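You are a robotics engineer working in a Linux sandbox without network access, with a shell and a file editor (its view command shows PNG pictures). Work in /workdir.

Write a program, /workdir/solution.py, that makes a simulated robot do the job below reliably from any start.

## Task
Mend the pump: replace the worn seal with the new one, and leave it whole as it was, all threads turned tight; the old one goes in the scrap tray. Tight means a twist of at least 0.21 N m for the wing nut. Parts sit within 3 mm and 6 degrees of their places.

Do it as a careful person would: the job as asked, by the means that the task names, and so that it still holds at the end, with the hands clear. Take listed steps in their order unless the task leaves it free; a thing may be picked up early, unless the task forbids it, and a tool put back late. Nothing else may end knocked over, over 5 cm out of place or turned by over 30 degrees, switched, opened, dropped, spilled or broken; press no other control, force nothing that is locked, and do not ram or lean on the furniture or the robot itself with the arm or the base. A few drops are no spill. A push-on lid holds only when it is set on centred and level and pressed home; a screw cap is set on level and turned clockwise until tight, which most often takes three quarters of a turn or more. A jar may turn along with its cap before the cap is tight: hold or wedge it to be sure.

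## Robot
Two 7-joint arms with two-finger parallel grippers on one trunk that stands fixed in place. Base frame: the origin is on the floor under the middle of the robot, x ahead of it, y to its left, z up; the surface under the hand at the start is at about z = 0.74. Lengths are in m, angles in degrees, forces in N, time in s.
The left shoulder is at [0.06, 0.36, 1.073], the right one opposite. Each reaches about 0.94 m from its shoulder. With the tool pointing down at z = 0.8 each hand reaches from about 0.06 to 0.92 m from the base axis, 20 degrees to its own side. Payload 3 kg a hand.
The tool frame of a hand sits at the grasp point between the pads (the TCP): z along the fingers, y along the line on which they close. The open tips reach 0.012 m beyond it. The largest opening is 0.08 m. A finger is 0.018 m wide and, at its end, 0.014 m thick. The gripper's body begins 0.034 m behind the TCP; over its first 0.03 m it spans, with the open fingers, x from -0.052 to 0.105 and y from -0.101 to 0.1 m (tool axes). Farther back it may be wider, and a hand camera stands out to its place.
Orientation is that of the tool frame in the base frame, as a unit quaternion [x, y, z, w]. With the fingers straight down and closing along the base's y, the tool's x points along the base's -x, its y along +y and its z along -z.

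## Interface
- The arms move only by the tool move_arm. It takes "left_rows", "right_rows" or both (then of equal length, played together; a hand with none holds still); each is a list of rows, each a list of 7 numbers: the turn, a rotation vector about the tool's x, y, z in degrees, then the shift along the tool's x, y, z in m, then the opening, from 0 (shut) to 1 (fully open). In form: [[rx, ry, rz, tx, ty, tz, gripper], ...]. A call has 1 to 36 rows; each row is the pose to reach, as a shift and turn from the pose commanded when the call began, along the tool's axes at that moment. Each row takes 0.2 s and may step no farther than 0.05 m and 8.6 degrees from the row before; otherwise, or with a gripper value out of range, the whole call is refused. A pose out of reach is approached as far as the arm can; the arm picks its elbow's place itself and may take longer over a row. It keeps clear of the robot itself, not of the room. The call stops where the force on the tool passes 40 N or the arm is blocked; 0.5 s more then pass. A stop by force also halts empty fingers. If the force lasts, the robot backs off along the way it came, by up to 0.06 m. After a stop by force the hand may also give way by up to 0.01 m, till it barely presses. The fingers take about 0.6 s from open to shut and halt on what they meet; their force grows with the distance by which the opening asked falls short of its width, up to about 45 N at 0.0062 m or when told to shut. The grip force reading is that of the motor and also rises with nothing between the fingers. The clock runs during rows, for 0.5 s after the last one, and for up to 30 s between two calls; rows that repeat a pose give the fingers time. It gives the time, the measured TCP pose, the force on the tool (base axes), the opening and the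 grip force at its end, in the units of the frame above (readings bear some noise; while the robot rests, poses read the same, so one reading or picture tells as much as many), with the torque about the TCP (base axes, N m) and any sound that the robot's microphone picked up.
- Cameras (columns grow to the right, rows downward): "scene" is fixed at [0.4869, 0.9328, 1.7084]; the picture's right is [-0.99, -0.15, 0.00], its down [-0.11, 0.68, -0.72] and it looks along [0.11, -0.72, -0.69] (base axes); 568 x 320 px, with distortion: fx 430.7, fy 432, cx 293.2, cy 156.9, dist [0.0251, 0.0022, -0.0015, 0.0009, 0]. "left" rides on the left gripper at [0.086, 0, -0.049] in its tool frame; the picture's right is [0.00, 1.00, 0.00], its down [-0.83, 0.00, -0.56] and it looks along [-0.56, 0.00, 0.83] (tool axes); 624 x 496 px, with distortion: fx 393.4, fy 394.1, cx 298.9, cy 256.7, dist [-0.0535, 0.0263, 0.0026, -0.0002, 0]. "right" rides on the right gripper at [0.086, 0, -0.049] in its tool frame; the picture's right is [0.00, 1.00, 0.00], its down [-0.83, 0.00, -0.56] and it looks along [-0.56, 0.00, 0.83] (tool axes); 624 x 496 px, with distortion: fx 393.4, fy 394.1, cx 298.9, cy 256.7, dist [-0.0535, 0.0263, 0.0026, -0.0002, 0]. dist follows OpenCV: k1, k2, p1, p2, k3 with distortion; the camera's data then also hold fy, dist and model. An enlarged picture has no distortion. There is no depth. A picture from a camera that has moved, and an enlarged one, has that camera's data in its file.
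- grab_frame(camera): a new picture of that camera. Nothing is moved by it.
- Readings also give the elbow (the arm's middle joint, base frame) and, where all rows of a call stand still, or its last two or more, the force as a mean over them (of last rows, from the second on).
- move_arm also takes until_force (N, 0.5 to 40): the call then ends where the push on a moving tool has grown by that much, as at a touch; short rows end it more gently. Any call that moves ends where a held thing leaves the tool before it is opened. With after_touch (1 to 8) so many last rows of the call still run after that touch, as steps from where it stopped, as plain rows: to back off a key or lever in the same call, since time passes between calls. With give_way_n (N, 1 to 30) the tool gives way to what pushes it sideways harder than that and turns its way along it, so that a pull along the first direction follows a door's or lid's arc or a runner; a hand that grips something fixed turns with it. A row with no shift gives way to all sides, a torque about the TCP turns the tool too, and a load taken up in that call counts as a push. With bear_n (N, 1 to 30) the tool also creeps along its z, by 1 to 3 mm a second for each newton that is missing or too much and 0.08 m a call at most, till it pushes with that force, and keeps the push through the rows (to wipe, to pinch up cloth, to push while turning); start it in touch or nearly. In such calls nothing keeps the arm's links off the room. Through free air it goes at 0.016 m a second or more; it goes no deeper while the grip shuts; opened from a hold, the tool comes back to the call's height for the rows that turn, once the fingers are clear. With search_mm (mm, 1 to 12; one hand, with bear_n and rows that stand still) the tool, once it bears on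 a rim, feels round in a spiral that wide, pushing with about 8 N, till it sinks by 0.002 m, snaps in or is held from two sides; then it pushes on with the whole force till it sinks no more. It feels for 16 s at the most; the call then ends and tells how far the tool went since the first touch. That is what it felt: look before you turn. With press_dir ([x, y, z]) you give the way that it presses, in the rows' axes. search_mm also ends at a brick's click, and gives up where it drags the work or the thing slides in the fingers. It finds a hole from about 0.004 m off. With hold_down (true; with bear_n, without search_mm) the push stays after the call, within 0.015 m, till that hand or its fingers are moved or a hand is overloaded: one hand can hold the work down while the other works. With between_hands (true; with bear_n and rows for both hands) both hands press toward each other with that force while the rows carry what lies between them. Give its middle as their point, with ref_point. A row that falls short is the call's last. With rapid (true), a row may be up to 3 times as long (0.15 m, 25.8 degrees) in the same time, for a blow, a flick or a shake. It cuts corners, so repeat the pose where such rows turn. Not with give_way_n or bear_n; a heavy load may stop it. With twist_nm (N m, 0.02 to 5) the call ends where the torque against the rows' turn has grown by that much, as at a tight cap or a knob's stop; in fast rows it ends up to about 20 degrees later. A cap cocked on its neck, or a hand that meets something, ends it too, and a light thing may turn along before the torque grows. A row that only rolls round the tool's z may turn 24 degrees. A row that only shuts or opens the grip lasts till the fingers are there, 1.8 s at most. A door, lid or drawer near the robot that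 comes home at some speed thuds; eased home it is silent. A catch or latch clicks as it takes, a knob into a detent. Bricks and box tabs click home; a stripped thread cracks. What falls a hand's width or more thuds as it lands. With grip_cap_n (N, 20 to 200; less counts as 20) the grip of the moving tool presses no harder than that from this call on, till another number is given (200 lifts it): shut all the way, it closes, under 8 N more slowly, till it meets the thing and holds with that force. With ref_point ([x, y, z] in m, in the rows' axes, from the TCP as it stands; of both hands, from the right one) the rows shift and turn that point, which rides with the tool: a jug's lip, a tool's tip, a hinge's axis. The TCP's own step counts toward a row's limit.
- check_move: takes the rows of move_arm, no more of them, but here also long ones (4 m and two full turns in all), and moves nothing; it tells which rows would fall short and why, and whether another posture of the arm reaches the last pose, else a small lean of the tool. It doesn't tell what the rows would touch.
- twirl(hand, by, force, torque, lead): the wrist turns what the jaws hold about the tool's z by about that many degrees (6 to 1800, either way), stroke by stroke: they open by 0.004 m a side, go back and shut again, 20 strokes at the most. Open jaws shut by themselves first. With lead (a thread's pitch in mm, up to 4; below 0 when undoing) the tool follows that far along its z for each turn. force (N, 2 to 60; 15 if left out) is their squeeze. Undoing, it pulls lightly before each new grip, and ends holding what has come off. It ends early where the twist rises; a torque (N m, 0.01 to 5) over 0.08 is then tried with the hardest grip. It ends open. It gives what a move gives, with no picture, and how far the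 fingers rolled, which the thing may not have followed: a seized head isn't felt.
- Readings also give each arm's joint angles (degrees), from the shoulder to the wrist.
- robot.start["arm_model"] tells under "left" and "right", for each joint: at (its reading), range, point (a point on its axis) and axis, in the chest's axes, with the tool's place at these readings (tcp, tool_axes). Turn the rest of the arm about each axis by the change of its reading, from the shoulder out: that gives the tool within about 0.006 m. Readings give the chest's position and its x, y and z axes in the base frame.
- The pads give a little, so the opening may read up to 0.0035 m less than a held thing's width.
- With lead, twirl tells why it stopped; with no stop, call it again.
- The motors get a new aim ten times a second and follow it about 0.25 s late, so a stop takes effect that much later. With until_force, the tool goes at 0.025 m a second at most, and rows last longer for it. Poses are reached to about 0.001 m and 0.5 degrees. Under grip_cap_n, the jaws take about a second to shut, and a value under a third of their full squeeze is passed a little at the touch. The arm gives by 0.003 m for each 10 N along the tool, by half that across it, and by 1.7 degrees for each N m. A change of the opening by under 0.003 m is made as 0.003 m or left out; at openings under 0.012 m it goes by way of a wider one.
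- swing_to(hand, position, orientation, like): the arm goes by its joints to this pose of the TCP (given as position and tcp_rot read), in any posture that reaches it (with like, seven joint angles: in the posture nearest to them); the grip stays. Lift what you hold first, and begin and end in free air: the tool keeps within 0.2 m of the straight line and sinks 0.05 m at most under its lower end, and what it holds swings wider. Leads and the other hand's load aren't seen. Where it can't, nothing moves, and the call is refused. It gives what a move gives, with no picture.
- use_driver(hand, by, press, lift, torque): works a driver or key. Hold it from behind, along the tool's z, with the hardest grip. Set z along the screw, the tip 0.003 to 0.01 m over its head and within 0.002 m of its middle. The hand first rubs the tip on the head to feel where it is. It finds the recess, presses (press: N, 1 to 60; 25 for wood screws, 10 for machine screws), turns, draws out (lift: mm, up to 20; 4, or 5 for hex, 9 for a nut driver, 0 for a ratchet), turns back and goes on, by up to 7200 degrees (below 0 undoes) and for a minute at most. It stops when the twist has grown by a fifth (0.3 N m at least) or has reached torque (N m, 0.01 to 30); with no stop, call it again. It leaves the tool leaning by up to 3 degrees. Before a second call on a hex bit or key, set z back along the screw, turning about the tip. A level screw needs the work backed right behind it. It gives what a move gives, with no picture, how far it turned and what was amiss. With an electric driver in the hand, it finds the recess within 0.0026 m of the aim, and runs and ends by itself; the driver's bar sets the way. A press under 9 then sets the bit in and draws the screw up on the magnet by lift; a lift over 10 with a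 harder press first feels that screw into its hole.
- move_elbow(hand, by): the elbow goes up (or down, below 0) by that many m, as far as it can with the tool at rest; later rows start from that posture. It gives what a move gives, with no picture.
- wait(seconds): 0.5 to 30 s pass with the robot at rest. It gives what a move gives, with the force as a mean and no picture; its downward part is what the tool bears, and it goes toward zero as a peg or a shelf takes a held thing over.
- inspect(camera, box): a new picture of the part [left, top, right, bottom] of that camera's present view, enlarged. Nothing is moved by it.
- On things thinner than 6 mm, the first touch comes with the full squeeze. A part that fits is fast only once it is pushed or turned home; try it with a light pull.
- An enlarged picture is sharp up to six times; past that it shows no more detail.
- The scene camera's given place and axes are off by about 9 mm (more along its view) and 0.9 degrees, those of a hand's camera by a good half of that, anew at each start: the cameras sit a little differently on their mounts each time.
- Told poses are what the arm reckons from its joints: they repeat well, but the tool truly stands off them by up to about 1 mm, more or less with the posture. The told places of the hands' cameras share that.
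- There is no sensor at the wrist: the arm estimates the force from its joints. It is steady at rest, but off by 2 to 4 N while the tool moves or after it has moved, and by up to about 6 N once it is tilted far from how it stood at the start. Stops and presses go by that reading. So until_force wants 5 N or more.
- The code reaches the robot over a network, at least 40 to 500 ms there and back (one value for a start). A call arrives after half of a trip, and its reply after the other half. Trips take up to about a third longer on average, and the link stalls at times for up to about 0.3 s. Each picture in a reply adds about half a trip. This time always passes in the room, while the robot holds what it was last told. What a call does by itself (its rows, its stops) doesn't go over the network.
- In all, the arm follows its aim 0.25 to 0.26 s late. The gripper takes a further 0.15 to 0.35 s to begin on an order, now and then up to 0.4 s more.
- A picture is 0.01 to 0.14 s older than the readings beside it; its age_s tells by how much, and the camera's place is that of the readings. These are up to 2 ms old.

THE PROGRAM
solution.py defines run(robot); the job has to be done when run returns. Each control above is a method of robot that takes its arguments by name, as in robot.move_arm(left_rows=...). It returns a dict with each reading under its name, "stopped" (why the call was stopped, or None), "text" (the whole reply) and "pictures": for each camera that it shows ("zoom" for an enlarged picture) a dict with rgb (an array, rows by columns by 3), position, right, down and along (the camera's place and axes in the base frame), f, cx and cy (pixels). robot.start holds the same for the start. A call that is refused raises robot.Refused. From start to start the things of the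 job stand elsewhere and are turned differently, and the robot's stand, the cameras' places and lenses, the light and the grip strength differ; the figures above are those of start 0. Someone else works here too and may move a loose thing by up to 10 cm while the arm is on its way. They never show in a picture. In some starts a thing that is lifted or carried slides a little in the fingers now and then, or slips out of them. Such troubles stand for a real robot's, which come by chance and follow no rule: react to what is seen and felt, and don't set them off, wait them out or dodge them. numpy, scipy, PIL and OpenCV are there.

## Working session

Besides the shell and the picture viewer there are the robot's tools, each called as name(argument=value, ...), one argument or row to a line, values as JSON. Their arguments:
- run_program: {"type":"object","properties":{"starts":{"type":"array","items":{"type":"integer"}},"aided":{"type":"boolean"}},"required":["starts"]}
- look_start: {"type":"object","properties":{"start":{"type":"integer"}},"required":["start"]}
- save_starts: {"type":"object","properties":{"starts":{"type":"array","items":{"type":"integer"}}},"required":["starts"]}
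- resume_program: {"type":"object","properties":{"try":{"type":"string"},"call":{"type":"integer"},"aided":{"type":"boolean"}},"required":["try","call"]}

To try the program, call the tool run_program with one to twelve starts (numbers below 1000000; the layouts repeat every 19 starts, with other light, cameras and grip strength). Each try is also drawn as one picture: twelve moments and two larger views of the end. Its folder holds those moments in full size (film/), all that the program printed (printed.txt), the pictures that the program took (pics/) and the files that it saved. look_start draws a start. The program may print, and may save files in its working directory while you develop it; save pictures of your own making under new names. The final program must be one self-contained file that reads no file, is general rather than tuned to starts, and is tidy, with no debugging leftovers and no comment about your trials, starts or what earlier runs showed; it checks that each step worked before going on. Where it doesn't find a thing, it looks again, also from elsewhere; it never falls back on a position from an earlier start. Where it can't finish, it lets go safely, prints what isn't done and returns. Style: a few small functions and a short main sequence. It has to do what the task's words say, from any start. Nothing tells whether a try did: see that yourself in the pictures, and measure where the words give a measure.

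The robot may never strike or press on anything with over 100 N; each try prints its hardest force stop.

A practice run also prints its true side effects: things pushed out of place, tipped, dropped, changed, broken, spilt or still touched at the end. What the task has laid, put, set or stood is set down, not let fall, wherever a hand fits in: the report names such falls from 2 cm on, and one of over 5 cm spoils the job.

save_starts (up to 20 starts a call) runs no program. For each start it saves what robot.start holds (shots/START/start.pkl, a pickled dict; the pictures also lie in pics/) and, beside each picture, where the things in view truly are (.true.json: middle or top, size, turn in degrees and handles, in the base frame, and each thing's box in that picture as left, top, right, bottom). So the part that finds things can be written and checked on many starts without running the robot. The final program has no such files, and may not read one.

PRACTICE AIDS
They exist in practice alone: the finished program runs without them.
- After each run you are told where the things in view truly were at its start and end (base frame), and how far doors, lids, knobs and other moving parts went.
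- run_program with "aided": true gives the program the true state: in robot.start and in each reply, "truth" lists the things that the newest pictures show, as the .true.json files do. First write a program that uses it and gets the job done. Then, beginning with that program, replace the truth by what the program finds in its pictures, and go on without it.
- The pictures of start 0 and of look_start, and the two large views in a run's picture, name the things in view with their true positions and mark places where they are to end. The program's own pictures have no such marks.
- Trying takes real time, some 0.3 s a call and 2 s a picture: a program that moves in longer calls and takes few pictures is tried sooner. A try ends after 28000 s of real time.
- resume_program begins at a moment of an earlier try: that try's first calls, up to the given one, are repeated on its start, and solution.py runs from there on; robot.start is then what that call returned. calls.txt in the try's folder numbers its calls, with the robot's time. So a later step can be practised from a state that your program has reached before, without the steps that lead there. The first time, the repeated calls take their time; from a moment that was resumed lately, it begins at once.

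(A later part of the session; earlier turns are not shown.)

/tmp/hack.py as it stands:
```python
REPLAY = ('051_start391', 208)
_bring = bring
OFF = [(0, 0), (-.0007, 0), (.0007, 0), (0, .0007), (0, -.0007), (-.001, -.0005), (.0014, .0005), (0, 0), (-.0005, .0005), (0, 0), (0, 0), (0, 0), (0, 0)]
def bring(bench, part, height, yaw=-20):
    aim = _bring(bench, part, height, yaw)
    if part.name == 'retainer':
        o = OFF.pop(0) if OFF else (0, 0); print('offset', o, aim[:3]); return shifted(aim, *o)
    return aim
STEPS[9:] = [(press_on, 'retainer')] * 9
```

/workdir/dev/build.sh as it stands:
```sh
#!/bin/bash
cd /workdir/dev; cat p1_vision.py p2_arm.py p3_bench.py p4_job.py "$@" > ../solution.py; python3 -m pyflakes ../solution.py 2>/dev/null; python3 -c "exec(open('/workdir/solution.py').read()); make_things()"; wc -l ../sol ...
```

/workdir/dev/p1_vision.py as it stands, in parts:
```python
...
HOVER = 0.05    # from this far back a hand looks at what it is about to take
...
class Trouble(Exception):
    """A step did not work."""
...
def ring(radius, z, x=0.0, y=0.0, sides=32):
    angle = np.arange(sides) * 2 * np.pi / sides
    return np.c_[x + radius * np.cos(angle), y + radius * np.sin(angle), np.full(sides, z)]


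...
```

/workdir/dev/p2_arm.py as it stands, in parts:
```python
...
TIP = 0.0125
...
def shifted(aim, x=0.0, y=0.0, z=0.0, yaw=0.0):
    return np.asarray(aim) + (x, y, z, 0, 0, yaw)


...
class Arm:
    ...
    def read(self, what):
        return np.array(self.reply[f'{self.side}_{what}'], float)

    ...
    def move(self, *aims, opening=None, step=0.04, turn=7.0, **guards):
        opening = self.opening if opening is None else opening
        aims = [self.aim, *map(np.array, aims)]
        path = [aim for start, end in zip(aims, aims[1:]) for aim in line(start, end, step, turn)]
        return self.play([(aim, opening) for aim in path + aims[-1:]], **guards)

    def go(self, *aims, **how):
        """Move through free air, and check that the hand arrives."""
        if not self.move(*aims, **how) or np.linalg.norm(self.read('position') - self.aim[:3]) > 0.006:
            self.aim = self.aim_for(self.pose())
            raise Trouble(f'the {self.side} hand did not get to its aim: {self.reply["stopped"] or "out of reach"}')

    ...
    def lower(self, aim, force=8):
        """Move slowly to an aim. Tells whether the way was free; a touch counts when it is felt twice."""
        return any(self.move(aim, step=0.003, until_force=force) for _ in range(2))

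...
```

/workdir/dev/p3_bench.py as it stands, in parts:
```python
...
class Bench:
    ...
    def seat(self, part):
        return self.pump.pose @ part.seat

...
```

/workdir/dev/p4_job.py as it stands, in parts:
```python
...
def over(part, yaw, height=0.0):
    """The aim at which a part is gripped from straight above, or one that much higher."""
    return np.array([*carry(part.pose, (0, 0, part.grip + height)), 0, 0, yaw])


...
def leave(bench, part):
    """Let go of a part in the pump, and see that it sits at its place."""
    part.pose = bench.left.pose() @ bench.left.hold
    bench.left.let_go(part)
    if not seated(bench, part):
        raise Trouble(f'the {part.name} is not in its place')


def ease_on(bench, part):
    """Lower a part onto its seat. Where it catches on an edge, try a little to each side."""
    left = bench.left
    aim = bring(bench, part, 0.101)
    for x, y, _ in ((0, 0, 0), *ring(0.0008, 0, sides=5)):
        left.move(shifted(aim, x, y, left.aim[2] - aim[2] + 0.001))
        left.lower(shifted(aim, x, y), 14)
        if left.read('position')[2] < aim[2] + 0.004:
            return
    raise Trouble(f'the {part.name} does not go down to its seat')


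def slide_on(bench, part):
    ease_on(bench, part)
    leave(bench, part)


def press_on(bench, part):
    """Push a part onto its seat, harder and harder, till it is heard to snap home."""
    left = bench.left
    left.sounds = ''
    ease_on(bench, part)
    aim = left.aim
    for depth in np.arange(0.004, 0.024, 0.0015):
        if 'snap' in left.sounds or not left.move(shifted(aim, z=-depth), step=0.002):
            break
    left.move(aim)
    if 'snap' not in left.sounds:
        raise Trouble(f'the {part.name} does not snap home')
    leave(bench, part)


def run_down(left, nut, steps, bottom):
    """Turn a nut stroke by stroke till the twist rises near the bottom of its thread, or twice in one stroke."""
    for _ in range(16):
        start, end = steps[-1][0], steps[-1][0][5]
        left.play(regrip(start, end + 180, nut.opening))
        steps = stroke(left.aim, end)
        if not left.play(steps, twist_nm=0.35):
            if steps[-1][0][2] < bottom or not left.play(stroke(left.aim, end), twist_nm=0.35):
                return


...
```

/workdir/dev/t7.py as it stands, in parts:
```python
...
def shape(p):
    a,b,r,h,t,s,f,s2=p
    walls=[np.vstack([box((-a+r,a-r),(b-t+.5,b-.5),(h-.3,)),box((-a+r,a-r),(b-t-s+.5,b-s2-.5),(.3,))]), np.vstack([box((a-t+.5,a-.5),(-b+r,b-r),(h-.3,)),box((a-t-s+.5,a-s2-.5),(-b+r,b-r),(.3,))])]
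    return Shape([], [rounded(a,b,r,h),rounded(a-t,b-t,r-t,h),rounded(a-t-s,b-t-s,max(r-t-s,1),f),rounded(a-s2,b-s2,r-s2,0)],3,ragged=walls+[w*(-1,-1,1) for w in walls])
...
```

```bash
cd /workdir/runs; ls -d 05*; grep -E "ease_on|press_on|offset|Trying|held retainer" 053_start391/log.txt | cut -c1-150 | awk '$1>=208 || /offset|Trying/' | head -150
```

```text
050_start436
050_start437
050_start441
050_start445
050_start446
050_start447
050_start448
050_start449
051_start391
051_start441
052_start391
053_start391
offset (0, 0) [0.7245 0.0096 0.8366]
  209 578s l ease_on<press_on n2 [0.7248 0.0096 0.8563] [ -0.1   0.1 -20.1] F [0.2, 0.4, 0.3] Tz -0.12 gap 0.0165  
  210 581s l lower<ease_on n8 [0.7249 0.0096 0.8419] [ -0.1   0.  -20.1] F [-3.6, 3.6, 9.8] Tz 0.08 gap 0.0165  
  211 582s l ease_on<press_on n2 [0.7249 0.0096 0.8418] [ -0.1   0.2 -20.1] F [-5.5, 3.2, 8.8] Tz 0.08 gap 0.0165  
  212 583s l lower<ease_on n2 [0.7249 0.0097 0.8418] [ -0.1   0.1 -20.1] F [-6.2, 3.8, 10.4] Tz 0.09 gap 0.0165  
  213 584s l ease_on<press_on n2 [0.7245 0.0103 0.8379] [ -0.1   0.1 -20.1] F [0.1, 0.5, 1.1] Tz 0.13 gap 0.0165  
  214 585s l lower<ease_on n2 [0.7246 0.0102 0.8379] [ -0.1   0.  -20.1] F [0.1, 1.0, 2.6] Tz 0.13 gap 0.0165  
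  215 586s l press_on<persist n3 [0.7249 0.0098 0.8378] [ -0.1  -0.1 -20. ] F [-2.6, 2.1, 9.3] Tz 0.1 gap 0.0165  
  216 587s l press_on<persist n2 [0.7249 0.0098 0.8378] [ -0.1  -0.1 -20. ] F [-2.3, 1.1, 10.7] Tz 0.09 gap 0.0165  
  217 588s l press_on<persist n2 [0.7249 0.0098 0.8377] [ -0.2  -0.2 -20. ] F [-4.1, 2.1, 14.1] Tz 0.1 gap 0.0165  
  218 589s l press_on<persist n2 [0.7249 0.0098 0.8377] [ -0.2  -0.2 -20. ] F [-4.7, 2.5, 15.8] Tz 0.1 gap 0.0165  
  219 590s l press_on<persist n2 [0.7249 0.0098 0.8377] [ -0.2  -0.2 -20. ] F [-6.5, 3.5, 19.1] Tz 0.11 gap 0.0165  
  220 591s l press_on<persist n2 [0.7249 0.0098 0.8377] [ -0.2  -0.2 -20. ] F [-7.3, 3.9, 20.7] Tz 0.1 gap 0.0165  
  221 592s l press_on<persist n2 [0.7249 0.0098 0.8376] [ -0.2  -0.2 -20. ] F [-9.2, 4.9, 24.2] Tz 0.1 gap 0.0165  
  222 593s l press_on<persist n2 [0.725  0.0098 0.8375] [ -0.3  -0.3 -20.1] F [-10.1, 5.5, 25.8] Tz 0.09 gap 0.0165  
  223 594s l press_on<persist n2 [0.7252 0.0094 0.8357] [ -0.3  -0.4 -20.2] F [-10.3, 5.4, 25.7] Tz -0.17 gap 0.0165 snap 
  224 596s l press_on<persist n2 [0.7252 0.0096 0.8356] [ -0.   -0.1 -20.1] F [3.2, -2.2, -1.4] Tz -0.18 gap 0.0165  
    248 held retainer agree 0.43 [ 0.     -0.0003  0.0148] yaw 165.0 tilt 180 TRUE [0.725, 0.01, 0.847] yaw -93.0 tilt 0
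offset (-0.0007, 0) [0.7246 0.0098 0.8367]
  251 634s l ease_on<press_on n2 [0.7238 0.01   0.8568] [  0.1  -0.1 -20.1] F [1.5, 0.5, 0.7] Tz -0.06 gap 0.0165  
  252 636s l lower<ease_on n8 [0.7241 0.0098 0.8377] [  0.1  -0.1 -20.1] F [1.5, 1.2, 2.8] Tz 0.05 gap 0.0165  
  253 638s l press_on<persist n3 [0.7245 0.0097 0.8376] [ -0.1  -0.3 -20.2] F [0.8, 0.8, 9.0] Tz 0.05 gap 0.0165  
  254 639s l press_on<persist n2 [0.7245 0.0098 0.8376] [ -0.1  -0.3 -20.1] F [1.6, 1.5, 10.4] Tz 0.04 gap 0.0165  
  255 640s l press_on<persist n2 [0.7248 0.0093 0.8375] [ -0.2  -0.4 -20.1] F [0.4, 2.1, 13.6] Tz 0.04 gap 0.0165  
  256 641s l press_on<persist n2 [0.7248 0.0094 0.8375] [ -0.2  -0.4 -20.1] F [-0.9, 2.8, 15.4] Tz 0.04 gap 0.0165  
  257 642s l press_on<persist n2 [0.7248 0.0094 0.8375] [ -0.2  -0.4 -20.1] F [-2.5, 3.8, 18.9] Tz 0.04 gap 0.0165  
  258 643s l press_on<persist n2 [0.7248 0.0093 0.8375] [ -0.2  -0.4 -20.1] F [-3.4, 4.2, 20.5] Tz 0.04 gap 0.0165  
  259 644s l press_on<persist n2 [0.7249 0.0093 0.8374] [ -0.2  -0.5 -20.2] F [-5.2, 5.2, 23.9] Tz 0.04 gap 0.0165  
  260 645s l press_on<persist n2 [0.7249 0.0093 0.8373] [ -0.2  -0.7 -20.2] F [-6.3, 5.9, 25.6] Tz 0.04 gap 0.0165  
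  261 646s l press_on<persist n2 [0.7252 0.0094 0.836 ] [ -0.2  -0.7 -20.2] F [-7.0, 5.9, 26.3] Tz 0.12 gap 0.0165 snap 
  262 647s l press_on<persist n2 [0.725  0.0095 0.836 ] [ -0.1  -0.3 -20.2] F [5.1, -0.8, -0.9] Tz 0.03 gap 0.0165  
    286 held retainer agree 0.44 [ 0.     -0.0001  0.0147] yaw 165.0 tilt 180 TRUE [0.725, 0.01, 0.847] yaw -89.0 tilt 0
offset (0.0007, 0) [0.7245 0.0096 0.8366]
  289 687s l ease_on<press_on n2 [0.7247 0.0099 0.8563] [  0.    0.  -20.2] F [-1.1, 0.1, -0.4] Tz 0.15 gap 0.0165  
  290 689s l lower<ease_on n8 [0.7254 0.0098 0.8418] [ -0.   -0.1 -20.3] F [-4.1, 2.5, 9.2] Tz 0.16 gap 0.0165  
  291 690s l ease_on<press_on n2 [0.7254 0.0097 0.8417] [ -0.1   0.1 -20.3] F [-5.9, 2.2, 8.2] Tz 0.16 gap 0.0165  
  292 691s l lower<ease_on n2 [0.7254 0.0097 0.8417] [ -0.1   0.1 -20.3] F [-6.8, 2.6, 9.7] Tz 0.16 gap 0.0165  
  293 692s l ease_on<press_on n2 [0.7253 0.0098 0.8416] [ -0.1  -0.1 -20.3] F [-2.1, 0.2, 7.0] Tz 0.21 gap 0.0165  
  294 693s l lower<ease_on n2 [0.7253 0.0098 0.8416] [ -0.2  -0.2 -20.3] F [-2.6, 0.6, 8.8] Tz 0.2 gap 0.0165  
  295 694s l ease_on<press_on n2 [0.7253 0.0098 0.8416] [ -0.2  -0.2 -20.3] F [-1.9, 0.0, 7.0] Tz 0.21 gap 0.0165  
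  296 695s l lower<ease_on n2 [0.7253 0.0098 0.8416] [ -0.2  -0.2 -20.3] F [-2.4, 0.5, 8.7] Tz 0.21 gap 0.0165  
  297 696s l ease_on<press_on n2 [0.7244 0.0095 0.8378] [  0.    0.  -20.2] F [-0.1, 0.1, 1.6] Tz 0.08 gap 0.0165  
  298 697s l lower<ease_on n2 [0.7245 0.0094 0.8378] [ -0.   -0.1 -20.2] F [-0.3, 0.0, 2.8] Tz 0.08 gap 0.0165  
  299 699s l press_on<persist n3 [0.7248 0.0094 0.8377] [ -0.   -0.2 -20.2] F [-3.0, 1.8, 9.6] Tz 0.09 gap 0.0165  
  300 700s l press_on<persist n2 [0.725  0.0094 0.8375] [ -0.   -0.2 -20.2] F [-4.3, 2.5, 11.6] Tz 0.07 gap 0.0165  
  301 701s l press_on<persist n2 [0.725  0.0094 0.8375] [ -0.   -0.2 -20.2] F [-6.1, 3.4, 15.0] Tz 0.08 gap 0.0165  
  302 702s l press_on<persist n2 [0.725  0.0094 0.8374] [ -0.   -0.2 -20.2] F [-6.9, 3.8, 16.6] Tz 0.08 gap 0.0165  
  303 703s l press_on<persist n2 [0.725  0.0094 0.8374] [ -0.2  -0.3 -20.2] F [-8.7, 4.7, 20.1] Tz 0.08 gap 0.0165  
  304 704s l press_on<persist n2 [0.725  0.0094 0.8374] [ -0.2  -0.3 -20.2] F [-9.4, 5.2, 21.8] Tz 0.07 gap 0.0165  
  305 705s l press_on<persist n2 [0.725  0.0093 0.8373] [ -0.2  -0.3 -20.2] F [-11.0, 6.0, 24.8] Tz 0.07 gap 0.0165  
  306 706s l press_on<persist n2 [0.7251 0.0093 0.8371] [ -0.2  -0.4 -20.2] F [-9.4, 6.5, 26.0] Tz 0.08 gap 0.0165  
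  307 707s l press_on<persist n2 [0.7255 0.0094 0.836 ] [ -0.2  -0.4 -20.2] F [-9.0, 7.4, 26.5] Tz 0.11 gap 0.0165 snap 
  308 708s l press_on<persist n2 [0.7254 0.0095 0.8359] [ -0.   -0.2 -20.1] F [4.1, -0.3, -0.3] Tz 0.13 gap 0.0165  
    333 held retainer agree 0.47 [ 0.     -0.      0.0144] yaw 165.0 tilt 180 TRUE [0.725, 0.01, 0.848] yaw -88.0 tilt 0
offset (0, 0.0007) [0.7245 0.0096 0.8363]
  336 748s l ease_on<press_on n2 [0.7245 0.0098 0.8559] [ -0.1   0.  -19.8] F [0.7, -0.2, -0.3] Tz 0.01 gap 0.0165  
  337 751s l lower<ease_on n8 [0.7247 0.0098 0.8374] [ -0.   -0.1 -19.8] F [0.8, -0.2, 3.1] Tz 0.09 gap 0.0165  
  338 752s l press_on<persist n3 [0.7251 0.0097 0.8373] [ -0.2  -0.2 -19.8] F [0.0, -0.9, 8.4] Tz 0.08 gap 0.0165  
  339 753s l press_on<persist n2 [0.7252 0.0096 0.8373] [ -0.2  -0.2 -19.8] F [-1.6, -0.2, 10.3] Tz 0.09 gap 0.0165  
  340 754s l press_on<persist n2 [0.7252 0.0095 0.8373] [ -0.2  -0.2 -19.8] F [-3.4, 0.9, 13.8] Tz 0.08 gap 0.0165  
  341 755s l press_on<persist n2 [0.7252 0.0095 0.8373] [ -0.2  -0.3 -19.8] F [-4.1, 1.4, 15.5] Tz 0.09 gap 0.0165  
  342 756s l press_on<persist n2 [0.7252 0.0095 0.8372] [ -0.2  -0.3 -19.8] F [-5.8, 2.2, 18.9] Tz 0.08 gap 0.0165  
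  343 757s l press_on<persist n2 [0.7252 0.0095 0.8372] [ -0.2  -0.3 -19.8] F [-6.7, 2.7, 20.5] Tz 0.07 gap 0.0165  
  344 758s l press_on<persist n2 [0.7252 0.0097 0.8371] [ -0.3  -0.3 -19.8] F [-8.7, 3.8, 23.9] Tz 0.07 gap 0.0165  
  345 759s l press_on<persist n2 [0.7253 0.0097 0.837 ] [ -0.3  -0.4 -19.8] F [-9.5, 4.3, 25.3] Tz 0.07 gap 0.0165  
  346 760s l press_on<persist n2 [0.7253 0.0096 0.8357] [ -0.3  -0.5 -19.8] F [-7.9, 4.9, 25.0] Tz 0.08 gap 0.0165 snap 
  347 761s l press_on<persist n2 [0.7253 0.0096 0.8356] [ -0.2  -0.2 -19.8] F [3.4, -2.7, -1.8] Tz 0.13 gap 0.0165  
    371 held retainer agree 0.48 [ 0.     -0.0001  0.0143] yaw 165.0 tilt 180 TRUE [0.726, 0.01, 0.848] yaw -88.0 tilt 0
offset (0, -0.0007) [0.7245 0.0096 0.8362]
  374 800s l ease_on<press_on n2 [0.7248 0.0095 0.8563] [ -0.2  -0.2 -19.8] F [1.9, 1.2, -0.3] Tz -0.01 gap 0.0165  
  375 802s l lower<ease_on n8 [0.7244 0.0088 0.8415] [ -0.   -0.2 -19.8] F [-2.3, 3.4, 9.8] Tz 0.13 gap 0.0165  
  376 803s l ease_on<press_on n2 [0.7245 0.0089 0.8415] [ -0.   -0.1 -19.8] F [-4.2, 3.2, 8.6] Tz 0.13 gap 0.0165  
  377 804s l lower<ease_on n2 [0.7245 0.0089 0.8415] [ -0.   -0.1 -19.8] F [-4.9, 3.6, 10.4] Tz 0.14 gap 0.0165  
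  378 805s l ease_on<press_on n2 [0.7248 0.0103 0.8376] [ -0.2  -0.2 -19.8] F [0.4, 1.0, 1.2] Tz 0.07 gap 0.0165  
  379 806s l lower<ease_on n2 [0.7249 0.0101 0.8375] [ -0.2  -0.2 -19.8] F [0.3, 1.0, 3.4] Tz 0.07 gap 0.0165  
  380 808s l press_on<persist n3 [0.7249 0.01   0.8374] [ -0.2  -0.2 -19.8] F [-3.2, 3.0, 10.4] Tz 0.07 gap 0.0165  
  381 808s l press_on<persist n2 [0.7249 0.01   0.8374] [ -0.2  -0.2 -19.8] F [-4.2, 3.6, 12.2] Tz 0.07 gap 0.0165  
  382 810s l press_on<persist n2 [0.7249 0.01   0.8374] [ -0.2  -0.3 -19.8] F [-5.9, 4.5, 15.7] Tz 0.06 gap 0.0165  
  383 811s l press_on<persist n2 [0.7249 0.01   0.8374] [ -0.2  -0.3 -19.8] F [-6.7, 5.1, 17.4] Tz 0.06 gap 0.0165  
  384 812s l press_on<persist n2 [0.7249 0.0099 0.8373] [ -0.2  -0.3 -19.8] F [-8.6, 6.0, 20.6] Tz 0.07 gap 0.0165  
  385 813s l press_on<persist n2 [0.7249 0.0099 0.8373] [ -0.3  -0.4 -19.8] F [-9.5, 6.6, 22.4] Tz 0.06 gap 0.0165  
  386 814s l press_on<persist n2 [0.725  0.0099 0.8371] [ -0.3  -0.4 -19.8] F [-10.8, 7.3, 25.3] Tz 0.06 gap 0.0165  
  387 815s l press_on<persist n2 [0.7251 0.0097 0.8364] [ -0.3  -0.5 -19.8] F [-10.5, 7.4, 26.2] Tz 0.01 gap 0.0165  
  388 816s l press_on<persist n2 [0.7255 0.0093 0.8353] [ -0.2  -0.5 -19.8] F [-11.9, 7.6, 27.1] Tz -0.08 gap 0.0165 snap 
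  389 817s l press_on<persist n2 [0.7253 0.0095 0.8353] [ -0.3  -0.3 -19.8] F [4.9, -1.6, -1.1] Tz -0.06 gap 0.0165  
    413 held retainer agree 0.45 [ 0.     -0.0001  0.014 ] yaw 165.0 tilt 180 TRUE [0.725, 0.01, 0.848] yaw -87.0 tilt 0
offset (-0.001, -0.0005) [0.7245 0.0096 0.8359]
  416 856s l ease_on<press_on n2 [0.7236 0.0094 0.856 ] [  0.1  -0.  -20.2] F [0.4, -0.3, 0.3] Tz -0.06 gap 0.0165  
  417 858s l lower<ease_on n8 [0.7241 0.0097 0.8373] [  0.1  -0.  -20.2] F [0.8, 0.2, 0.9] Tz -0.12 gap 0.0165  stopped in row 8 (left hand): the forc
  418 859s l lower<ease_on n2 [0.7241 0.0097 0.8372] [  0.1  -0.1 -20.1] F [2.7, 0.6, 2.1] Tz -0.12 gap 0.0165  
  419 860s l press_on<persist n3 [0.7242 0.0095 0.8372] [ -0.1  -0.3 -20.1] F [0.1, 2.1, 8.9] Tz -0.12 gap 0.0165  
  420 862s l press_on<persist n2 [0.7245 0.0094 0.8371] [ -0.1  -0.3 -20.1] F [-1.5, 3.1, 12.1] Tz -0.12 gap 0.0165  
  421 863s l press_on<persist n2 [0.7245 0.0094 0.8371] [ -0.1  -0.3 -20.1] F [-2.9, 3.9, 14.0] Tz -0.12 gap 0.0165  
  422 864s l press_on<persist n2 [0.7245 0.0094 0.8371] [ -0.1  -0.3 -20.1] F [-4.5, 4.9, 17.4] Tz -0.11 gap 0.0165  
  423 865s l press_on<persist n2 [0.7246 0.0094 0.8371] [ -0.1  -0.3 -20.1] F [-5.4, 5.3, 19.1] Tz -0.11 gap 0.0165  
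  424 866s l press_on<persist n2 [0.7248 0.0093 0.8371] [ -0.1  -0.5 -20. ] F [-7.1, 6.3, 22.5] Tz -0.11 gap 0.0165  
  425 867s l press_on<persist n2 [0.7249 0.0094 0.8371] [ -0.1  -0.6 -20. ] F [-8.2, 7.1, 24.2] Tz -0.11 gap 0.0165  
  426 868s l press_on<persist n2 [0.725  0.0094 0.837 ] [ -0.1  -0.7 -20. ] F [-7.5, 7.9, 26.9] Tz -0.12 gap 0.0165  
  427 869s l press_on<persist n2 [0.7249 0.0093 0.8364] [ -0.1  -0.7 -20. ] F [-7.6, 7.9, 27.7] Tz -0.11 gap 0.0165  
  428 870s l press_on<persist n2 [0.725  0.0094 0.8352] [ -0.1  -0.7 -20. ] F [-8.3, 8.7, 28.4] Tz -0.12 gap 0.0165 snap 
  429 871s l press_on<persist n2 [0.7249 0.0094 0.8352] [ -0.1  -0.3 -20.2] F [5.3, 1.0, 0.2] Tz -0.16 gap 0.0165  
    453 held retainer agree 0.45 [ 0.     -0.0002  0.0146] yaw 165.0 tilt 180 TRUE [0.725, 0.01, 0.848] yaw -88.0 tilt 0
offset (0.0014, 0.0005) [0.7245 0.0097 0.8365]
  456 910s l ease_on<press_on n2 [0.7256 0.0102 0.857 ] [  0.    0.1 -20. ] F [0.3, -0.2, 0.4] Tz -0.11 gap 0.0165  
  457 912s l lower<ease_on n8 [0.7257 0.0099 0.8418] [  0.   0. -20.] F [-3.1, 1.7, 9.6] Tz 0.01 gap 0.0165  
  458 913s l ease_on<press_on n2 [0.7258 0.0098 0.8418] [ -0.1   0.1 -20.1] F [-5.8, 1.8, 10.1] Tz 0.02 gap 0.0165  
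  459 914s l lower<ease_on n2 [0.7258 0.0098 0.8417] [ -0.1   0.1 -20.1] F [-5.7, 1.8, 10.1] Tz 0.02 gap 0.0165  
  460 915s l ease_on<press_on n2 [0.7258 0.0098 0.8417] [ -0.1   0.  -20.1] F [-3.4, -0.5, 8.1] Tz 0.03 gap 0.0165  
  461 916s l lower<ease_on n2 [0.7258 0.0098 0.8417] [ -0.1   0.  -20.1] F [-4.2, -0.2, 9.6] Tz 0.03 gap 0.0165  
  462 918s l ease_on<press_on n2 [0.7257 0.0098 0.8417] [ -0.1  -0.1 -20.1] F [-0.8, -0.7, 7.3] Tz 0.03 gap 0.0165  
  463 918s l lower<ease_on n2 [0.7257 0.0098 0.8417] [ -0.1  -0.1 -20.1] F [-1.4, -0.4, 8.9] Tz 0.03 gap 0.0165  
  464 920s l ease_on<press_on n2 [0.7257 0.0097 0.8417] [  0.    0.  -20.1] F [-2.3, 1.2, 7.8] Tz 0.02 gap 0.0165  
  465 921s l lower<ease_on n2 [0.7257 0.0096 0.8416] [  0.    0.  -20.1] F [-3.1, 1.7, 9.5] Tz 0.02 gap 0.0165  
  466 922s l ease_on<press_on n2 [0.7257 0.0096 0.8416] [  0.    0.  -20.1] F [-2.3, 1.2, 7.9] Tz 0.04 gap 0.0165  
  467 923s l lower<ease_on n2 [0.7257 0.0096 0.8416] [  0.    0.  -20.1] F [-3.1, 1.8, 9.6] Tz 0.03 gap 0.0165  
Trying again: the retainer does not go down to its seat
    497 held retainer agree 0.42 [ 0.     -0.0001  0.0147] yaw 165.0 tilt 180 TRUE [0.725, 0.01, 0.847] yaw -83.0 tilt 0
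offset (0, 0) [0.7245 0.0097 0.8366]
  500 968s l ease_on<press_on n2 [0.725  0.0097 0.8566] [  0.1  -0.1 -20.2] F [1.2, -0.7, -0.2] Tz -0.04 gap 0.0165  
  501 970s l lower<ease_on n8 [0.7246 0.0097 0.8378] [  0.1  -0.1 -20.2] F [0.3, 1.1, 3.4] Tz -0.06 gap 0.0165  
  502 972s l press_on<persist n3 [0.7246 0.0096 0.8378] [  0.2  -0.2 -20.2] F [-3.2, 3.1, 10.4] Tz -0.06 gap 0.0165  
  503 973s l press_on<persist n2 [0.7246 0.0096 0.8377] [  0.2  -0.2 -20.2] F [-4.0, 3.7, 12.1] Tz -0.07 gap 0.0165  
  504 974s l press_on<persist n2 [0.7246 0.0096 0.8377] [  0.2  -0.3 -20.2] F [-5.6, 4.5, 15.5] Tz -0.06 gap 0.0165  
  505 975s l press_on<persist n2 [0.7246 0.0096 0.8377] [  0.2  -0.3 -20.2] F [-6.3, 5.1, 17.1] Tz -0.06 gap 0.0165  
  506 976s l press_on<persist n2 [0.7246 0.0095 0.8376] [  0.1  -0.4 -20.2] F [-8.2, 6.0, 20.6] Tz -0.07 gap 0.0165  
  507 977s l press_on<persist n2 [0.7246 0.0095 0.8376] [  0.1  -0.4 -20.2] F [-9.1, 6.5, 22.2] Tz -0.06 gap 0.0165  
  508 978s l press_on<persist n2 [0.7248 0.0095 0.8374] [  0.   -0.5 -20.2] F [-10.4, 7.1, 25.4] Tz -0.04 gap 0.0165  
  509 979s l press_on<persist n2 [0.7248 0.0094 0.8373] [ -0.1  -0.5 -20.2] F [-9.5, 5.6, 26.2] Tz -0.05 gap 0.0165  
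  510 980s l press_on<persist n2 [0.7253 0.0093 0.8359] [ -0.1  -0.5 -20.1] F [-9.5, 5.6, 26.3] Tz 0.02 gap 0.0165 snap 
  511 981s l press_on<persist n2 [0.7253 0.0093 0.8359] [ -0.   -0.1 -20.1] F [1.4, 0.4, -0.4] Tz 0.05 gap 0.0165  
    536 held retainer agree 0.44 [ 0.     -0.0001  0.0143] yaw 165.0 tilt 180 TRUE [0.725, 0.01, 0.848] yaw -86.0 tilt 0
offset (-0.0005, 0.0005) [0.7245 0.0097 0.8362]
  539 1021s l ease_on<press_on n2 [0.7243 0.0101 0.8566] [ -0.1  -0.1 -20.1] F [0.2, 0.3, 0.3] Tz -0.07 gap 0.0165  
  540 1023s l lower<ease_on n8 [0.7246 0.0099 0.8376] [ -0.1  -0.1 -20.1] F [-0.9, -0.4, 3.0] Tz 0.04 gap 0.0165  
  541 1024s l press_on<persist n3 [0.7249 0.0099 0.8375] [ -0.1  -0.1 -20.1] F [-3.5, 1.2, 9.0] Tz 0.06 gap 0.0165  
  542 1025s l press_on<persist n2 [0.7248 0.01   0.8375] [ -0.2  -0.2 -20.1] F [-3.3, 0.0, 10.4] Tz 0.07 gap 0.0165  
  543 1026s l press_on<persist n2 [0.7248 0.01   0.8375] [ -0.2  -0.3 -20.2] F [-4.9, 0.9, 13.8] Tz 0.07 gap 0.0165  
  544 1027s l press_on<persist n2 [0.7248 0.01   0.8375] [ -0.2  -0.3 -20.2] F [-5.7, 1.3, 15.6] Tz 0.06 gap 0.0165  
  545 1028s l press_on<persist n2 [0.7249 0.0099 0.8374] [ -0.2  -0.3 -20.2] F [-7.3, 2.3, 19.0] Tz 0.07 gap 0.0165  
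  546 1029s l press_on<persist n2 [0.7248 0.0099 0.8374] [ -0.3  -0.4 -20.2] F [-5.6, 2.6, 19.9] Tz 0.06 gap 0.0165  
  547 1030s l press_on<persist n2 [0.7248 0.0099 0.8374] [ -0.3  -0.5 -20.2] F [-7.4, 3.7, 23.3] Tz 0.06 gap 0.0165  
  548 1031s l press_on<persist n2 [0.7248 0.0099 0.8373] [ -0.3  -0.6 -20.2] F [-8.3, 4.1, 24.9] Tz 0.06 gap 0.0165  
  549 1032s l press_on<persist n2 [0.7247 0.0096 0.8357] [ -0.4  -0.7 -20.1] F [-9.3, 4.1, 26.3] Tz 0.18 gap 0.0165 snap 
  550 1033s l press_on<persist n2 [0.7246 0.0096 0.8358] [ -0.3  -0.3 -20.2] F [2.8, -2.5, -0.3] Tz 0.14 gap 0.0165  
    575 held retainer agree 0.44 [ 0.     -0.      0.0146] yaw 165.0 tilt 180 TRUE [0.725, 0.01, 0.847] yaw -87.0 tilt 0
offset (0, 0) [0.7245 0.0096 0.8365]
  578 1073s l ease_on<press_on n2 [0.7247 0.0093 0.8569] [ -0.1   0.  -20. ] F [1.1, -0.3, -0.3] Tz -0.22 gap 0.0165  
  579 1075s l lower<ease_on n8 [0.7246 0.0094 0.8415] [ -0.   -0.1 -20. ] F [-3.2, 2.6, 9.0] Tz -0.01 gap 0.0165  
  580 1076s l ease_on<press_on n2 [0.7247 0.0094 0.8415] [  0.    0.  -20.1] F [-4.9, 2.1, 7.9] Tz -0.01 gap 0.0165  
  581 1078s l lower<ease_on n2 [0.7247 0.0094 0.8415] [  0.    0.  -20.1] F [-5.7, 2.6, 9.8] Tz 0.0 gap 0.0165  
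```

```bash
cd /workdir/dev; cat > /tmp/e.py <<'EOF'
s=open('p4_job.py').read()
a=s.index('def ease_on(bench, part):'); b=s.index('def run_down(')
s=s[:a]+'''def slide_on(bench, part):
    """Lower a part onto its seat. Where it catches on an edge, try a little to each side."""
    left = bench.left
    aim = bring(bench, part, 0.101)
    for x, y, _ in ((0, 0, 0), *ring(0.0008, 0, sides=5)):
        left.move(shifted(aim, x, y, left.read('position')[2] - aim[2] + 0.001))
        left.lower(shifted(aim, x, y), 14)
        if left.read('position')[2] < aim[2] + 0.004:
            return leave(bench, part)
    raise Trouble(f'the {part.name} does not go down to its seat')


def press_on(bench, part):
    """Slide a part on, and push on its top with the shut fingers, harder and harder, till it snaps home."""
    left = bench.left
    left.sounds = ''
    slide_on(bench, part)
    top = over(part, -20, max(part.shape.tops) + TIP - part.grip)
    left.go(shifted(top, z=0.008), opening=0)
    for depth in np.arange(0.002, 0.024, 0.002):
        if 'snap' in left.sounds or not left.move(shifted(top, z=-depth), step=0.002):
            break
    left.move(shifted(top, z=HOVER))
    if 'snap' not in left.sounds:
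        raise Trouble(f'the {part.name} does not snap home')


'''+s[b:]
open('p4_job.py','w').write(s)
EOF
python3 /tmp/e.py; sed -i 's/^OFF = .*/OFF = [(0, 0), (.0014, .0005), (0, -.0012), (-.001, -.0005), (-.001, .001)]/; s/\] \* 9/] * 5/' /tmp/hack.py; ./build.sh p9_log.py /tmp/hack.py
```

```text
1419 ../solution.py
```

resume_program(
  try="runs/051_start391",
  call=208,
  aided=true,
)

```text
start 391: the program ran to its end; ended at 890 s after 229 calls; force stops 5, the hardest at 40 N; side effects: none; picture: runs/054_start391/film.png
truly, at the start (base frame, m): new seal middle [0.657, 0.157, 0.747], turned 103.0 degrees; three eared casing middle [0.726, 0.01, 0.823], turned -90.0 degrees; wing nut middle [0.776, 0.01, 0.826], turned -90.0 degrees; wing nut middle [0.703, 0.056, 0.826], turned -90.0 degrees; wing nut middle [0.703, -0.036, 0.826], turned -90.0 degrees; scrap top [0.601, -0.11, 0.744], turned -14.0 degrees; scrap tray middle [0.601, -0.11, 0.751], turned -14.0 degrees
truly, at the end (base frame, m): new seal middle [0.725, 0.01, 0.796], turned 96.0 degrees; vaned impeller middle [0.725, 0.01, 0.812], turned -90.0 degrees; three eared casing middle [0.506, 0.25, 0.771], turned -92.0 degrees; impeller retainer middle [0.725, 0.01, 0.828], turned -91.0 degrees; wing nut middle [0.724, 0.19, 0.748], turned -20.0 degrees; wing nut middle [0.545, 0.049, 0.748], turned -20.0 degrees; wing nut middle [0.505, -0.01, 0.748], turned -20.0 degrees; worn seal middle [0.601, -0.114, 0.751], turned -88.0 degrees; scrap top [0.601, -0.11, 0.744], turned -14.0 degrees
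208 offset (0, 0) [0.7245 0.0096 0.8366]
252 offset (0.0014, 0.0005) [0.7246 0.0098 0.8364]
264 Trying again: the retainer does not go down to its seat
286 found retainer [545. 110. 746.] tilt 0 in 17 calls TRUE [0.545, 0.11, 0.747] yaw -94.0 tilt 0
297 offset (0, -0.0012) [0.7245 0.0097 0.8369]
337 offset (-0.001, -0.0005) [0.7245 0.0097 0.8364]
378 offset (-0.001, 0.001) [0.7245 0.0095 0.8362]
418 offset (0, 0) [0.7245 0.0096 0.8367]
435 The pump is mended and the worn seal is in the tray.
```

```bash
cd /workdir/runs; sed -n '/^  208 /,$p' 054_start391/log.txt | grep -E "slide_on|press_on|offset|Trying|leave|spot retainer span 0.004" | cut -c1-170 | head -90
```

```text
offset (0, 0) [0.7245 0.0096 0.8366]
  209 578s l slide_on<press_on n2 [0.7248 0.0096 0.8563] [ -0.1   0.1 -20.1] F [0.2, 0.4, 0.3] Tz -0.12 gap 0.0165  
  210 581s l lower<slide_on n8 [0.7249 0.0097 0.8419] [ -0.1   0.  -20.1] F [-3.8, 3.9, 9.6] Tz 0.04 gap 0.0165  
  211 582s l slide_on<press_on n2 [0.7259 0.0101 0.8426] [ -0.1   0.1 -20.1] F [-0.3, 0.9, 0.4] Tz -0.08 gap 0.0165  
  212 583s l lower<slide_on n4 [0.7259 0.0099 0.8426] [ -0.1   0.  -20.1] F [-4.8, 3.4, 10.5] Tz -0.09 gap 0.0165  
  213 584s l slide_on<press_on n2 [0.7245 0.0106 0.8435] [ -0.1   0.1 -20.1] F [0.4, 1.0, -0.4] Tz -0.05 gap 0.0165  
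  214 586s l lower<slide_on n4 [0.7247 0.0102 0.8378] [ -0.1   0.  -20.1] F [0.2, 1.0, 2.9] Tz 0.09 gap 0.0165  
  216 588s l let_go<leave n3 [0.7246 0.0101 0.8863] [ -0.1   0.  -20.1] F [-0.5, -0.2, -0.5] Tz 0.03 gap 0.0275  
    217 spot retainer span 0.004 agree 0.77 [0.7255 0.0099 0.8219] yaw -5.1 tilt 0 moved [1.  0.4 0. ] TRUE [0.725, 0.01, 0.83] yaw -94.0 tilt 0
  218 590s l press_on<persist n2 [0.7255 0.0103 0.8557] [ -0.1   0.  -20.1] F [1.2, 1.0, -0.5] Tz -0.07 gap 0.0  
  219 592s l press_on<persist n6 [0.7259 0.0098 0.8482] [ -0.1  -0.1 -20. ] F [-0.2, 1.7, 5.5] Tz -0.02 gap 0.0  
  220 593s l press_on<persist n2 [0.726  0.0097 0.8482] [ -0.1   0.  -20. ] F [-2.3, 3.1, 9.0] Tz -0.01 gap 0.0  
  221 594s l press_on<persist n2 [0.726  0.0097 0.8481] [ -0.1  -0.1 -20. ] F [-4.0, 4.0, 12.6] Tz -0.02 gap 0.0  
  222 595s l press_on<persist n2 [0.726  0.0097 0.8481] [ -0.1  -0.1 -20. ] F [-5.4, 4.8, 15.9] Tz -0.02 gap 0.0  
  223 596s l press_on<persist n2 [0.726  0.0096 0.848 ] [ -0.1  -0.1 -20. ] F [-7.1, 5.7, 19.2] Tz -0.03 gap 0.0  
  224 597s l press_on<persist n2 [0.726  0.0096 0.848 ] [ -0.1  -0.1 -20. ] F [-8.5, 6.5, 22.4] Tz -0.03 gap 0.0  
  225 598s l press_on<persist n2 [0.726  0.0096 0.8479] [ -0.1  -0.1 -20. ] F [-10.1, 7.5, 26.3] Tz -0.03 gap 0.0  
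  226 599s l press_on<persist n2 [0.726  0.0096 0.8479] [ -0.1  -0.1 -20. ] F [-10.9, 7.8, 27.7] Tz -0.03 gap 0.0  
  227 600s l press_on<persist n2 [0.726  0.0096 0.8478] [ -0.1  -0.1 -20. ] F [-12.2, 8.5, 30.7] Tz -0.03 gap 0.0  
  228 601s l press_on<persist n2 [0.7267 0.01   0.8474] [  0.   0. -20.] F [1.5, 0.3, 1.1] Tz -0.1 gap 0.004 snap stopped in row 2 (left hand): the force on the tool pass
  229 602s l press_on<persist n3 [0.725  0.0093 0.8962] [ -0.   -0.1 -20. ] F [0.3, 0.0, 0.4] Tz -0.06 gap 0.0  
offset (0.0014, 0.0005) [0.7246 0.0098 0.8364]
  253 638s l slide_on<press_on n2 [0.7257 0.0102 0.8561] [ -0.   -0.1 -20. ] F [-0.1, 0.4, 0.8] Tz 0.06 gap 0.0165  
  254 641s l lower<slide_on n8 [0.7263 0.0102 0.8429] [ -0.1  -0.1 -20.1] F [-4.5, 4.0, 11.1] Tz 0.12 gap 0.0165  
  255 642s l slide_on<press_on n2 [0.7264 0.0101 0.844 ] [ -0.   -0.1 -20. ] F [-0.3, 1.0, 0.3] Tz 0.05 gap 0.0165  
  256 643s l lower<slide_on n4 [0.7278 0.0099 0.8434] [ -0.3  -0.3 -20. ] F [-0.7, 1.8, 10.5] Tz 0.09 gap 0.0165  
  257 644s l slide_on<press_on n2 [0.7258 0.0116 0.8443] [ -0.1  -0.1 -20. ] F [-0.2, 1.5, -0.1] Tz 0.13 gap 0.0165  
  258 646s l lower<slide_on n4 [0.7261 0.0111 0.8429] [ -0.1  -0.1 -20.1] F [-4.7, 4.3, 10.4] Tz -0.01 gap 0.0165  
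  259 647s l slide_on<press_on n2 [0.725  0.0107 0.8436] [ -0.   -0.1 -20.1] F [0.3, 1.4, -0.2] Tz -0.01 gap 0.0165  
  260 648s l lower<slide_on n4 [0.7248 0.0104 0.8415] [ -0.1   0.  -20.1] F [-5.9, 3.5, 9.2] Tz -0.09 gap 0.0165  
  261 649s l slide_on<press_on n2 [0.7249 0.0104 0.8426] [ -0.   -0.1 -20. ] F [0.3, 1.3, -0.1] Tz -0.04 gap 0.0165  
  262 650s l lower<slide_on n4 [0.725  0.0103 0.8417] [ -0.1  -0.1 -20.1] F [-3.8, 2.8, 9.0] Tz -0.03 gap 0.0165  
  263 652s l slide_on<press_on n2 [0.7263 0.0096 0.8425] [ -0.   -0.1 -20. ] F [-0.9, 1.0, 0.2] Tz -0.14 gap 0.0165  
  264 653s l lower<slide_on n4 [0.7263 0.0096 0.8425] [ -0.   -0.1 -20. ] F [-5.1, 3.3, 10.0] Tz -0.14 gap 0.0165  
Trying again: the retainer does not go down to its seat
offset (0, -0.0012) [0.7245 0.0097 0.8369]
  298 699s l slide_on<press_on n2 [0.7248 0.0087 0.8566] [  0.    0.1 -20.3] F [0.1, -0.4, 0.4] Tz -0.06 gap 0.0165  
  299 701s l lower<slide_on n8 [0.725  0.0091 0.8377] [  0.    0.  -20.3] F [1.4, 0.5, 2.5] Tz -0.04 gap 0.0165  
  301 704s l let_go<leave n3 [0.7243 0.0082 0.8867] [  0.    0.  -19.8] F [1.6, -1.2, 1.2] Tz -0.05 gap 0.0275  
    302 spot retainer span 0.004 agree 0.75 [0.7254 0.0087 0.8219] yaw -5.3 tilt 0 moved [ 0.9 -0.9  0. ] TRUE [0.725, 0.01, 0.83] yaw -93.0 tilt 0
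  303 706s l press_on<persist n2 [0.7252 0.0093 0.8547] [ -0.1   0.1 -19.8] F [-0.2, -0.3, -0.2] Tz 0.1 gap 0.0  
  304 707s l press_on<persist n6 [0.7252 0.009  0.8484] [  0.    0.  -19.8] F [-0.3, 1.0, 6.4] Tz 0.19 gap 0.0  
  305 708s l press_on<persist n2 [0.7253 0.009  0.8483] [  0.    0.  -19.8] F [-2.2, 2.1, 9.7] Tz 0.19 gap 0.0  
  306 709s l press_on<persist n2 [0.7253 0.009  0.8483] [  0.    0.  -19.8] F [-3.8, 3.0, 13.3] Tz 0.19 gap 0.0  
  307 710s l press_on<persist n2 [0.7253 0.009  0.8482] [ -0.   -0.1 -19.8] F [-5.3, 3.9, 16.5] Tz 0.19 gap 0.0  
  308 712s l press_on<persist n2 [0.7253 0.009  0.8482] [ -0.   -0.1 -19.8] F [-6.9, 4.7, 19.8] Tz 0.19 gap 0.0  
  309 712s l press_on<persist n2 [0.7253 0.0089 0.8481] [ -0.   -0.1 -19.8] F [-8.4, 5.6, 23.2] Tz 0.19 gap 0.0  
  310 714s l press_on<persist n2 [0.7253 0.0089 0.8481] [ -0.   -0.1 -19.8] F [-10.0, 6.4, 26.6] Tz 0.2 gap 0.0  
  311 715s l press_on<persist n2 [0.7253 0.0089 0.848 ] [ -0.   -0.1 -19.8] F [-11.5, 7.3, 29.8] Tz 0.2 gap 0.0  
  312 716s l press_on<persist n2 [0.7253 0.0089 0.8479] [ -0.   -0.1 -19.8] F [-12.2, 7.7, 31.7] Tz 0.2 gap 0.0  
  313 717s l press_on<persist n2 [0.7255 0.0077 0.847 ] [  0.   0. -20.] F [-1.5, -0.1, 8.1] Tz -0.02 gap 0.0 snap stopped in row 2 (left hand): the force on the tool pas
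  314 718s l press_on<persist n3 [0.7262 0.0103 0.8969] [ -0.   -0.1 -19.9] F [0.6, -0.2, 0.3] Tz -0.24 gap 0.0  
offset (-0.001, -0.0005) [0.7245 0.0097 0.8364]
  338 754s l slide_on<press_on n2 [0.7234 0.009  0.8563] [  0.    0.  -19.8] F [0.0, -0.5, -0.4] Tz -0.11 gap 0.0165  
  339 756s l lower<slide_on n8 [0.7245 0.0096 0.8373] [ -0.   -0.1 -19.8] F [1.6, 0.5, 2.7] Tz 0.12 gap 0.0165  
  341 759s l let_go<leave n3 [0.7236 0.009  0.8869] [ -0.   -0.1 -19.8] F [0.3, 0.5, -0.1] Tz -0.2 gap 0.0275  
    342 spot retainer span 0.004 agree 0.73 [0.7258 0.0092 0.8219] yaw -4.8 tilt 0 moved [ 1.4 -0.3  0. ] TRUE [0.725, 0.01, 0.83] yaw -92.0 tilt 0
  343 760s l press_on<persist n2 [0.7262 0.0094 0.8554] [  0.1  -0.  -19.8] F [-0.3, 0.3, 0.2] Tz 0.03 gap 0.0  
  344 762s l press_on<persist n6 [0.7264 0.0096 0.8483] [  0.1  -0.2 -19.8] F [0.3, 1.2, 5.9] Tz -0.03 gap 0.0  
  345 763s l press_on<persist n2 [0.7265 0.0096 0.8482] [  0.1  -0.1 -19.8] F [-3.1, 2.2, 9.5] Tz -0.03 gap 0.0  
  346 764s l press_on<persist n2 [0.7266 0.0096 0.8482] [  0.1  -0.1 -19.8] F [-4.8, 3.1, 13.0] Tz -0.04 gap 0.0  
  347 765s l press_on<persist n2 [0.7266 0.0096 0.8481] [  0.1  -0.2 -19.8] F [-6.4, 3.9, 16.5] Tz -0.04 gap 0.0  
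  348 766s l press_on<persist n2 [0.7266 0.0096 0.848 ] [  0.1  -0.2 -19.8] F [-8.0, 4.9, 19.8] Tz -0.04 gap 0.0  
  349 767s l press_on<persist n2 [0.7265 0.0096 0.848 ] [ -0.1  -0.3 -19.8] F [-7.1, 5.6, 22.6] Tz -0.04 gap 0.0  
  350 768s l press_on<persist n2 [0.7265 0.0096 0.848 ] [ -0.1  -0.3 -19.8] F [-8.5, 6.6, 25.8] Tz -0.04 gap 0.0  
  351 770s l press_on<persist n2 [0.7266 0.0095 0.8479] [  0.1  -0.2 -19.8] F [-11.6, 6.9, 27.8] Tz -0.04 gap 0.0  
  352 770s l press_on<persist n2 [0.7266 0.0095 0.8479] [ -0.1  -0.3 -19.8] F [-10.8, 7.8, 30.8] Tz -0.05 gap 0.0  
  353 772s l press_on<persist n2 [0.7266 0.0095 0.8478] [  0.1  -0.4 -19.8] F [-11.9, 8.6, 34.0] Tz -0.04 gap 0.0  
  354 772s l press_on<persist n2 [0.7273 0.0101 0.8474] [  0.1  -0.4 -19.8] F [-3.0, 4.5, 11.5] Tz -0.02 gap 0.0077 snap stopped in row 2 (left hand): the force on the to
  355 774s l press_on<persist n3 [0.7256 0.0084 0.8966] [  0.    0.2 -19.8] F [1.0, 1.6, 0.1] Tz -0.26 gap 0.0  
offset (-0.001, 0.001) [0.7245 0.0095 0.8362]
  379 810s l slide_on<press_on n2 [0.7234 0.0109 0.8565] [ -0.1   0.  -19.9] F [1.0, 0.9, -0.1] Tz -0.16 gap 0.0165  
  380 812s l lower<slide_on n8 [0.724  0.01   0.8374] [ -0.1  -0.1 -19.9] F [1.6, -1.3, 1.8] Tz -0.04 gap 0.0165  
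  382 815s l let_go<leave n3 [0.7237 0.0104 0.8857] [ -0.1  -0.1 -19.9] F [0.7, -0.7, -0.1] Tz -0.05 gap 0.0275  
    383 spot retainer span 0.004 agree 0.77 [0.7255 0.0095 0.8219] yaw -4.9 tilt 0 moved [ 1.  -0.1  0. ] TRUE [0.725, 0.01, 0.83] yaw -91.0 tilt 0
  384 816s l press_on<persist n2 [0.7254 0.0099 0.8557] [ -0.1  -0.1 -19.9] F [1.2, 0.0, 1.5] Tz 0.04 gap 0.0  
  385 818s l press_on<persist n6 [0.7256 0.0097 0.8484] [ -0.2  -0.2 -19.9] F [-1.1, 2.0, 6.1] Tz 0.11 gap 0.0  
  386 819s l press_on<persist n2 [0.7257 0.0097 0.8484] [ -0.2  -0.2 -19.9] F [-3.5, 3.3, 9.6] Tz 0.12 gap 0.0  
  387 820s l press_on<persist n2 [0.7257 0.0097 0.8483] [ -0.2  -0.2 -19.9] F [-4.9, 4.3, 13.0] Tz 0.12 gap 0.0  
  388 821s l press_on<persist n2 [0.7257 0.0097 0.8483] [ -0.2  -0.2 -19.9] F [-6.5, 4.9, 16.2] Tz 0.12 gap 0.0  
  389 822s l press_on<persist n2 [0.7257 0.0097 0.8482] [ -0.2  -0.2 -19.9] F [-8.0, 5.9, 19.7] Tz 0.11 gap 0.0  
  390 823s l press_on<persist n2 [0.7257 0.0097 0.8482] [ -0.2  -0.2 -19.9] F [-9.4, 6.6, 22.9] Tz 0.11 gap 0.0  
  391 824s l press_on<persist n2 [0.7257 0.0097 0.8482] [ -0.2  -0.2 -19.9] F [-10.3, 7.1, 24.8] Tz 0.12 gap 0.0  
  392 825s l press_on<persist n2 [0.7257 0.0097 0.8481] [ -0.2  -0.3 -19.9] F [-11.5, 7.9, 27.8] Tz 0.11 gap 0.0  
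  393 826s l press_on<persist n2 [0.7257 0.0096 0.848 ] [ -0.2  -0.3 -19.9] F [-13.3, 8.7, 31.3] Tz 0.11 gap 0.0  
  394 828s l press_on<persist n2 [0.7274 0.0107 0.8475] [ -0.   -0.1 -19.9] F [1.0, 1.6, 1.1] Tz -0.01 gap 0.002 snap stopped in row 2 (left hand): the force on the tool 
  395 829s l press_on<persist n3 [0.7243 0.0079 0.8962] [ -0.2  -0.2 -19.9] F [-0.4, -0.3, 0.9] Tz -0.28 gap 0.0  
offset (0, 0) [0.7245 0.0096 0.8367]
  419 865s l slide_on<press_on n2 [0.7243 0.0096 0.8564] [  0.1  -0.1 -20. ] F [0.0, 0.7, -0.9] Tz -0.11 gap 0.0165  
  420 868s l lower<slide_on n8 [0.7246 0.0096 0.838 ] [  0.1  -0.1 -20. ] F [-0.2, 1.0, 2.7] Tz -0.01 gap 0.0165  
```

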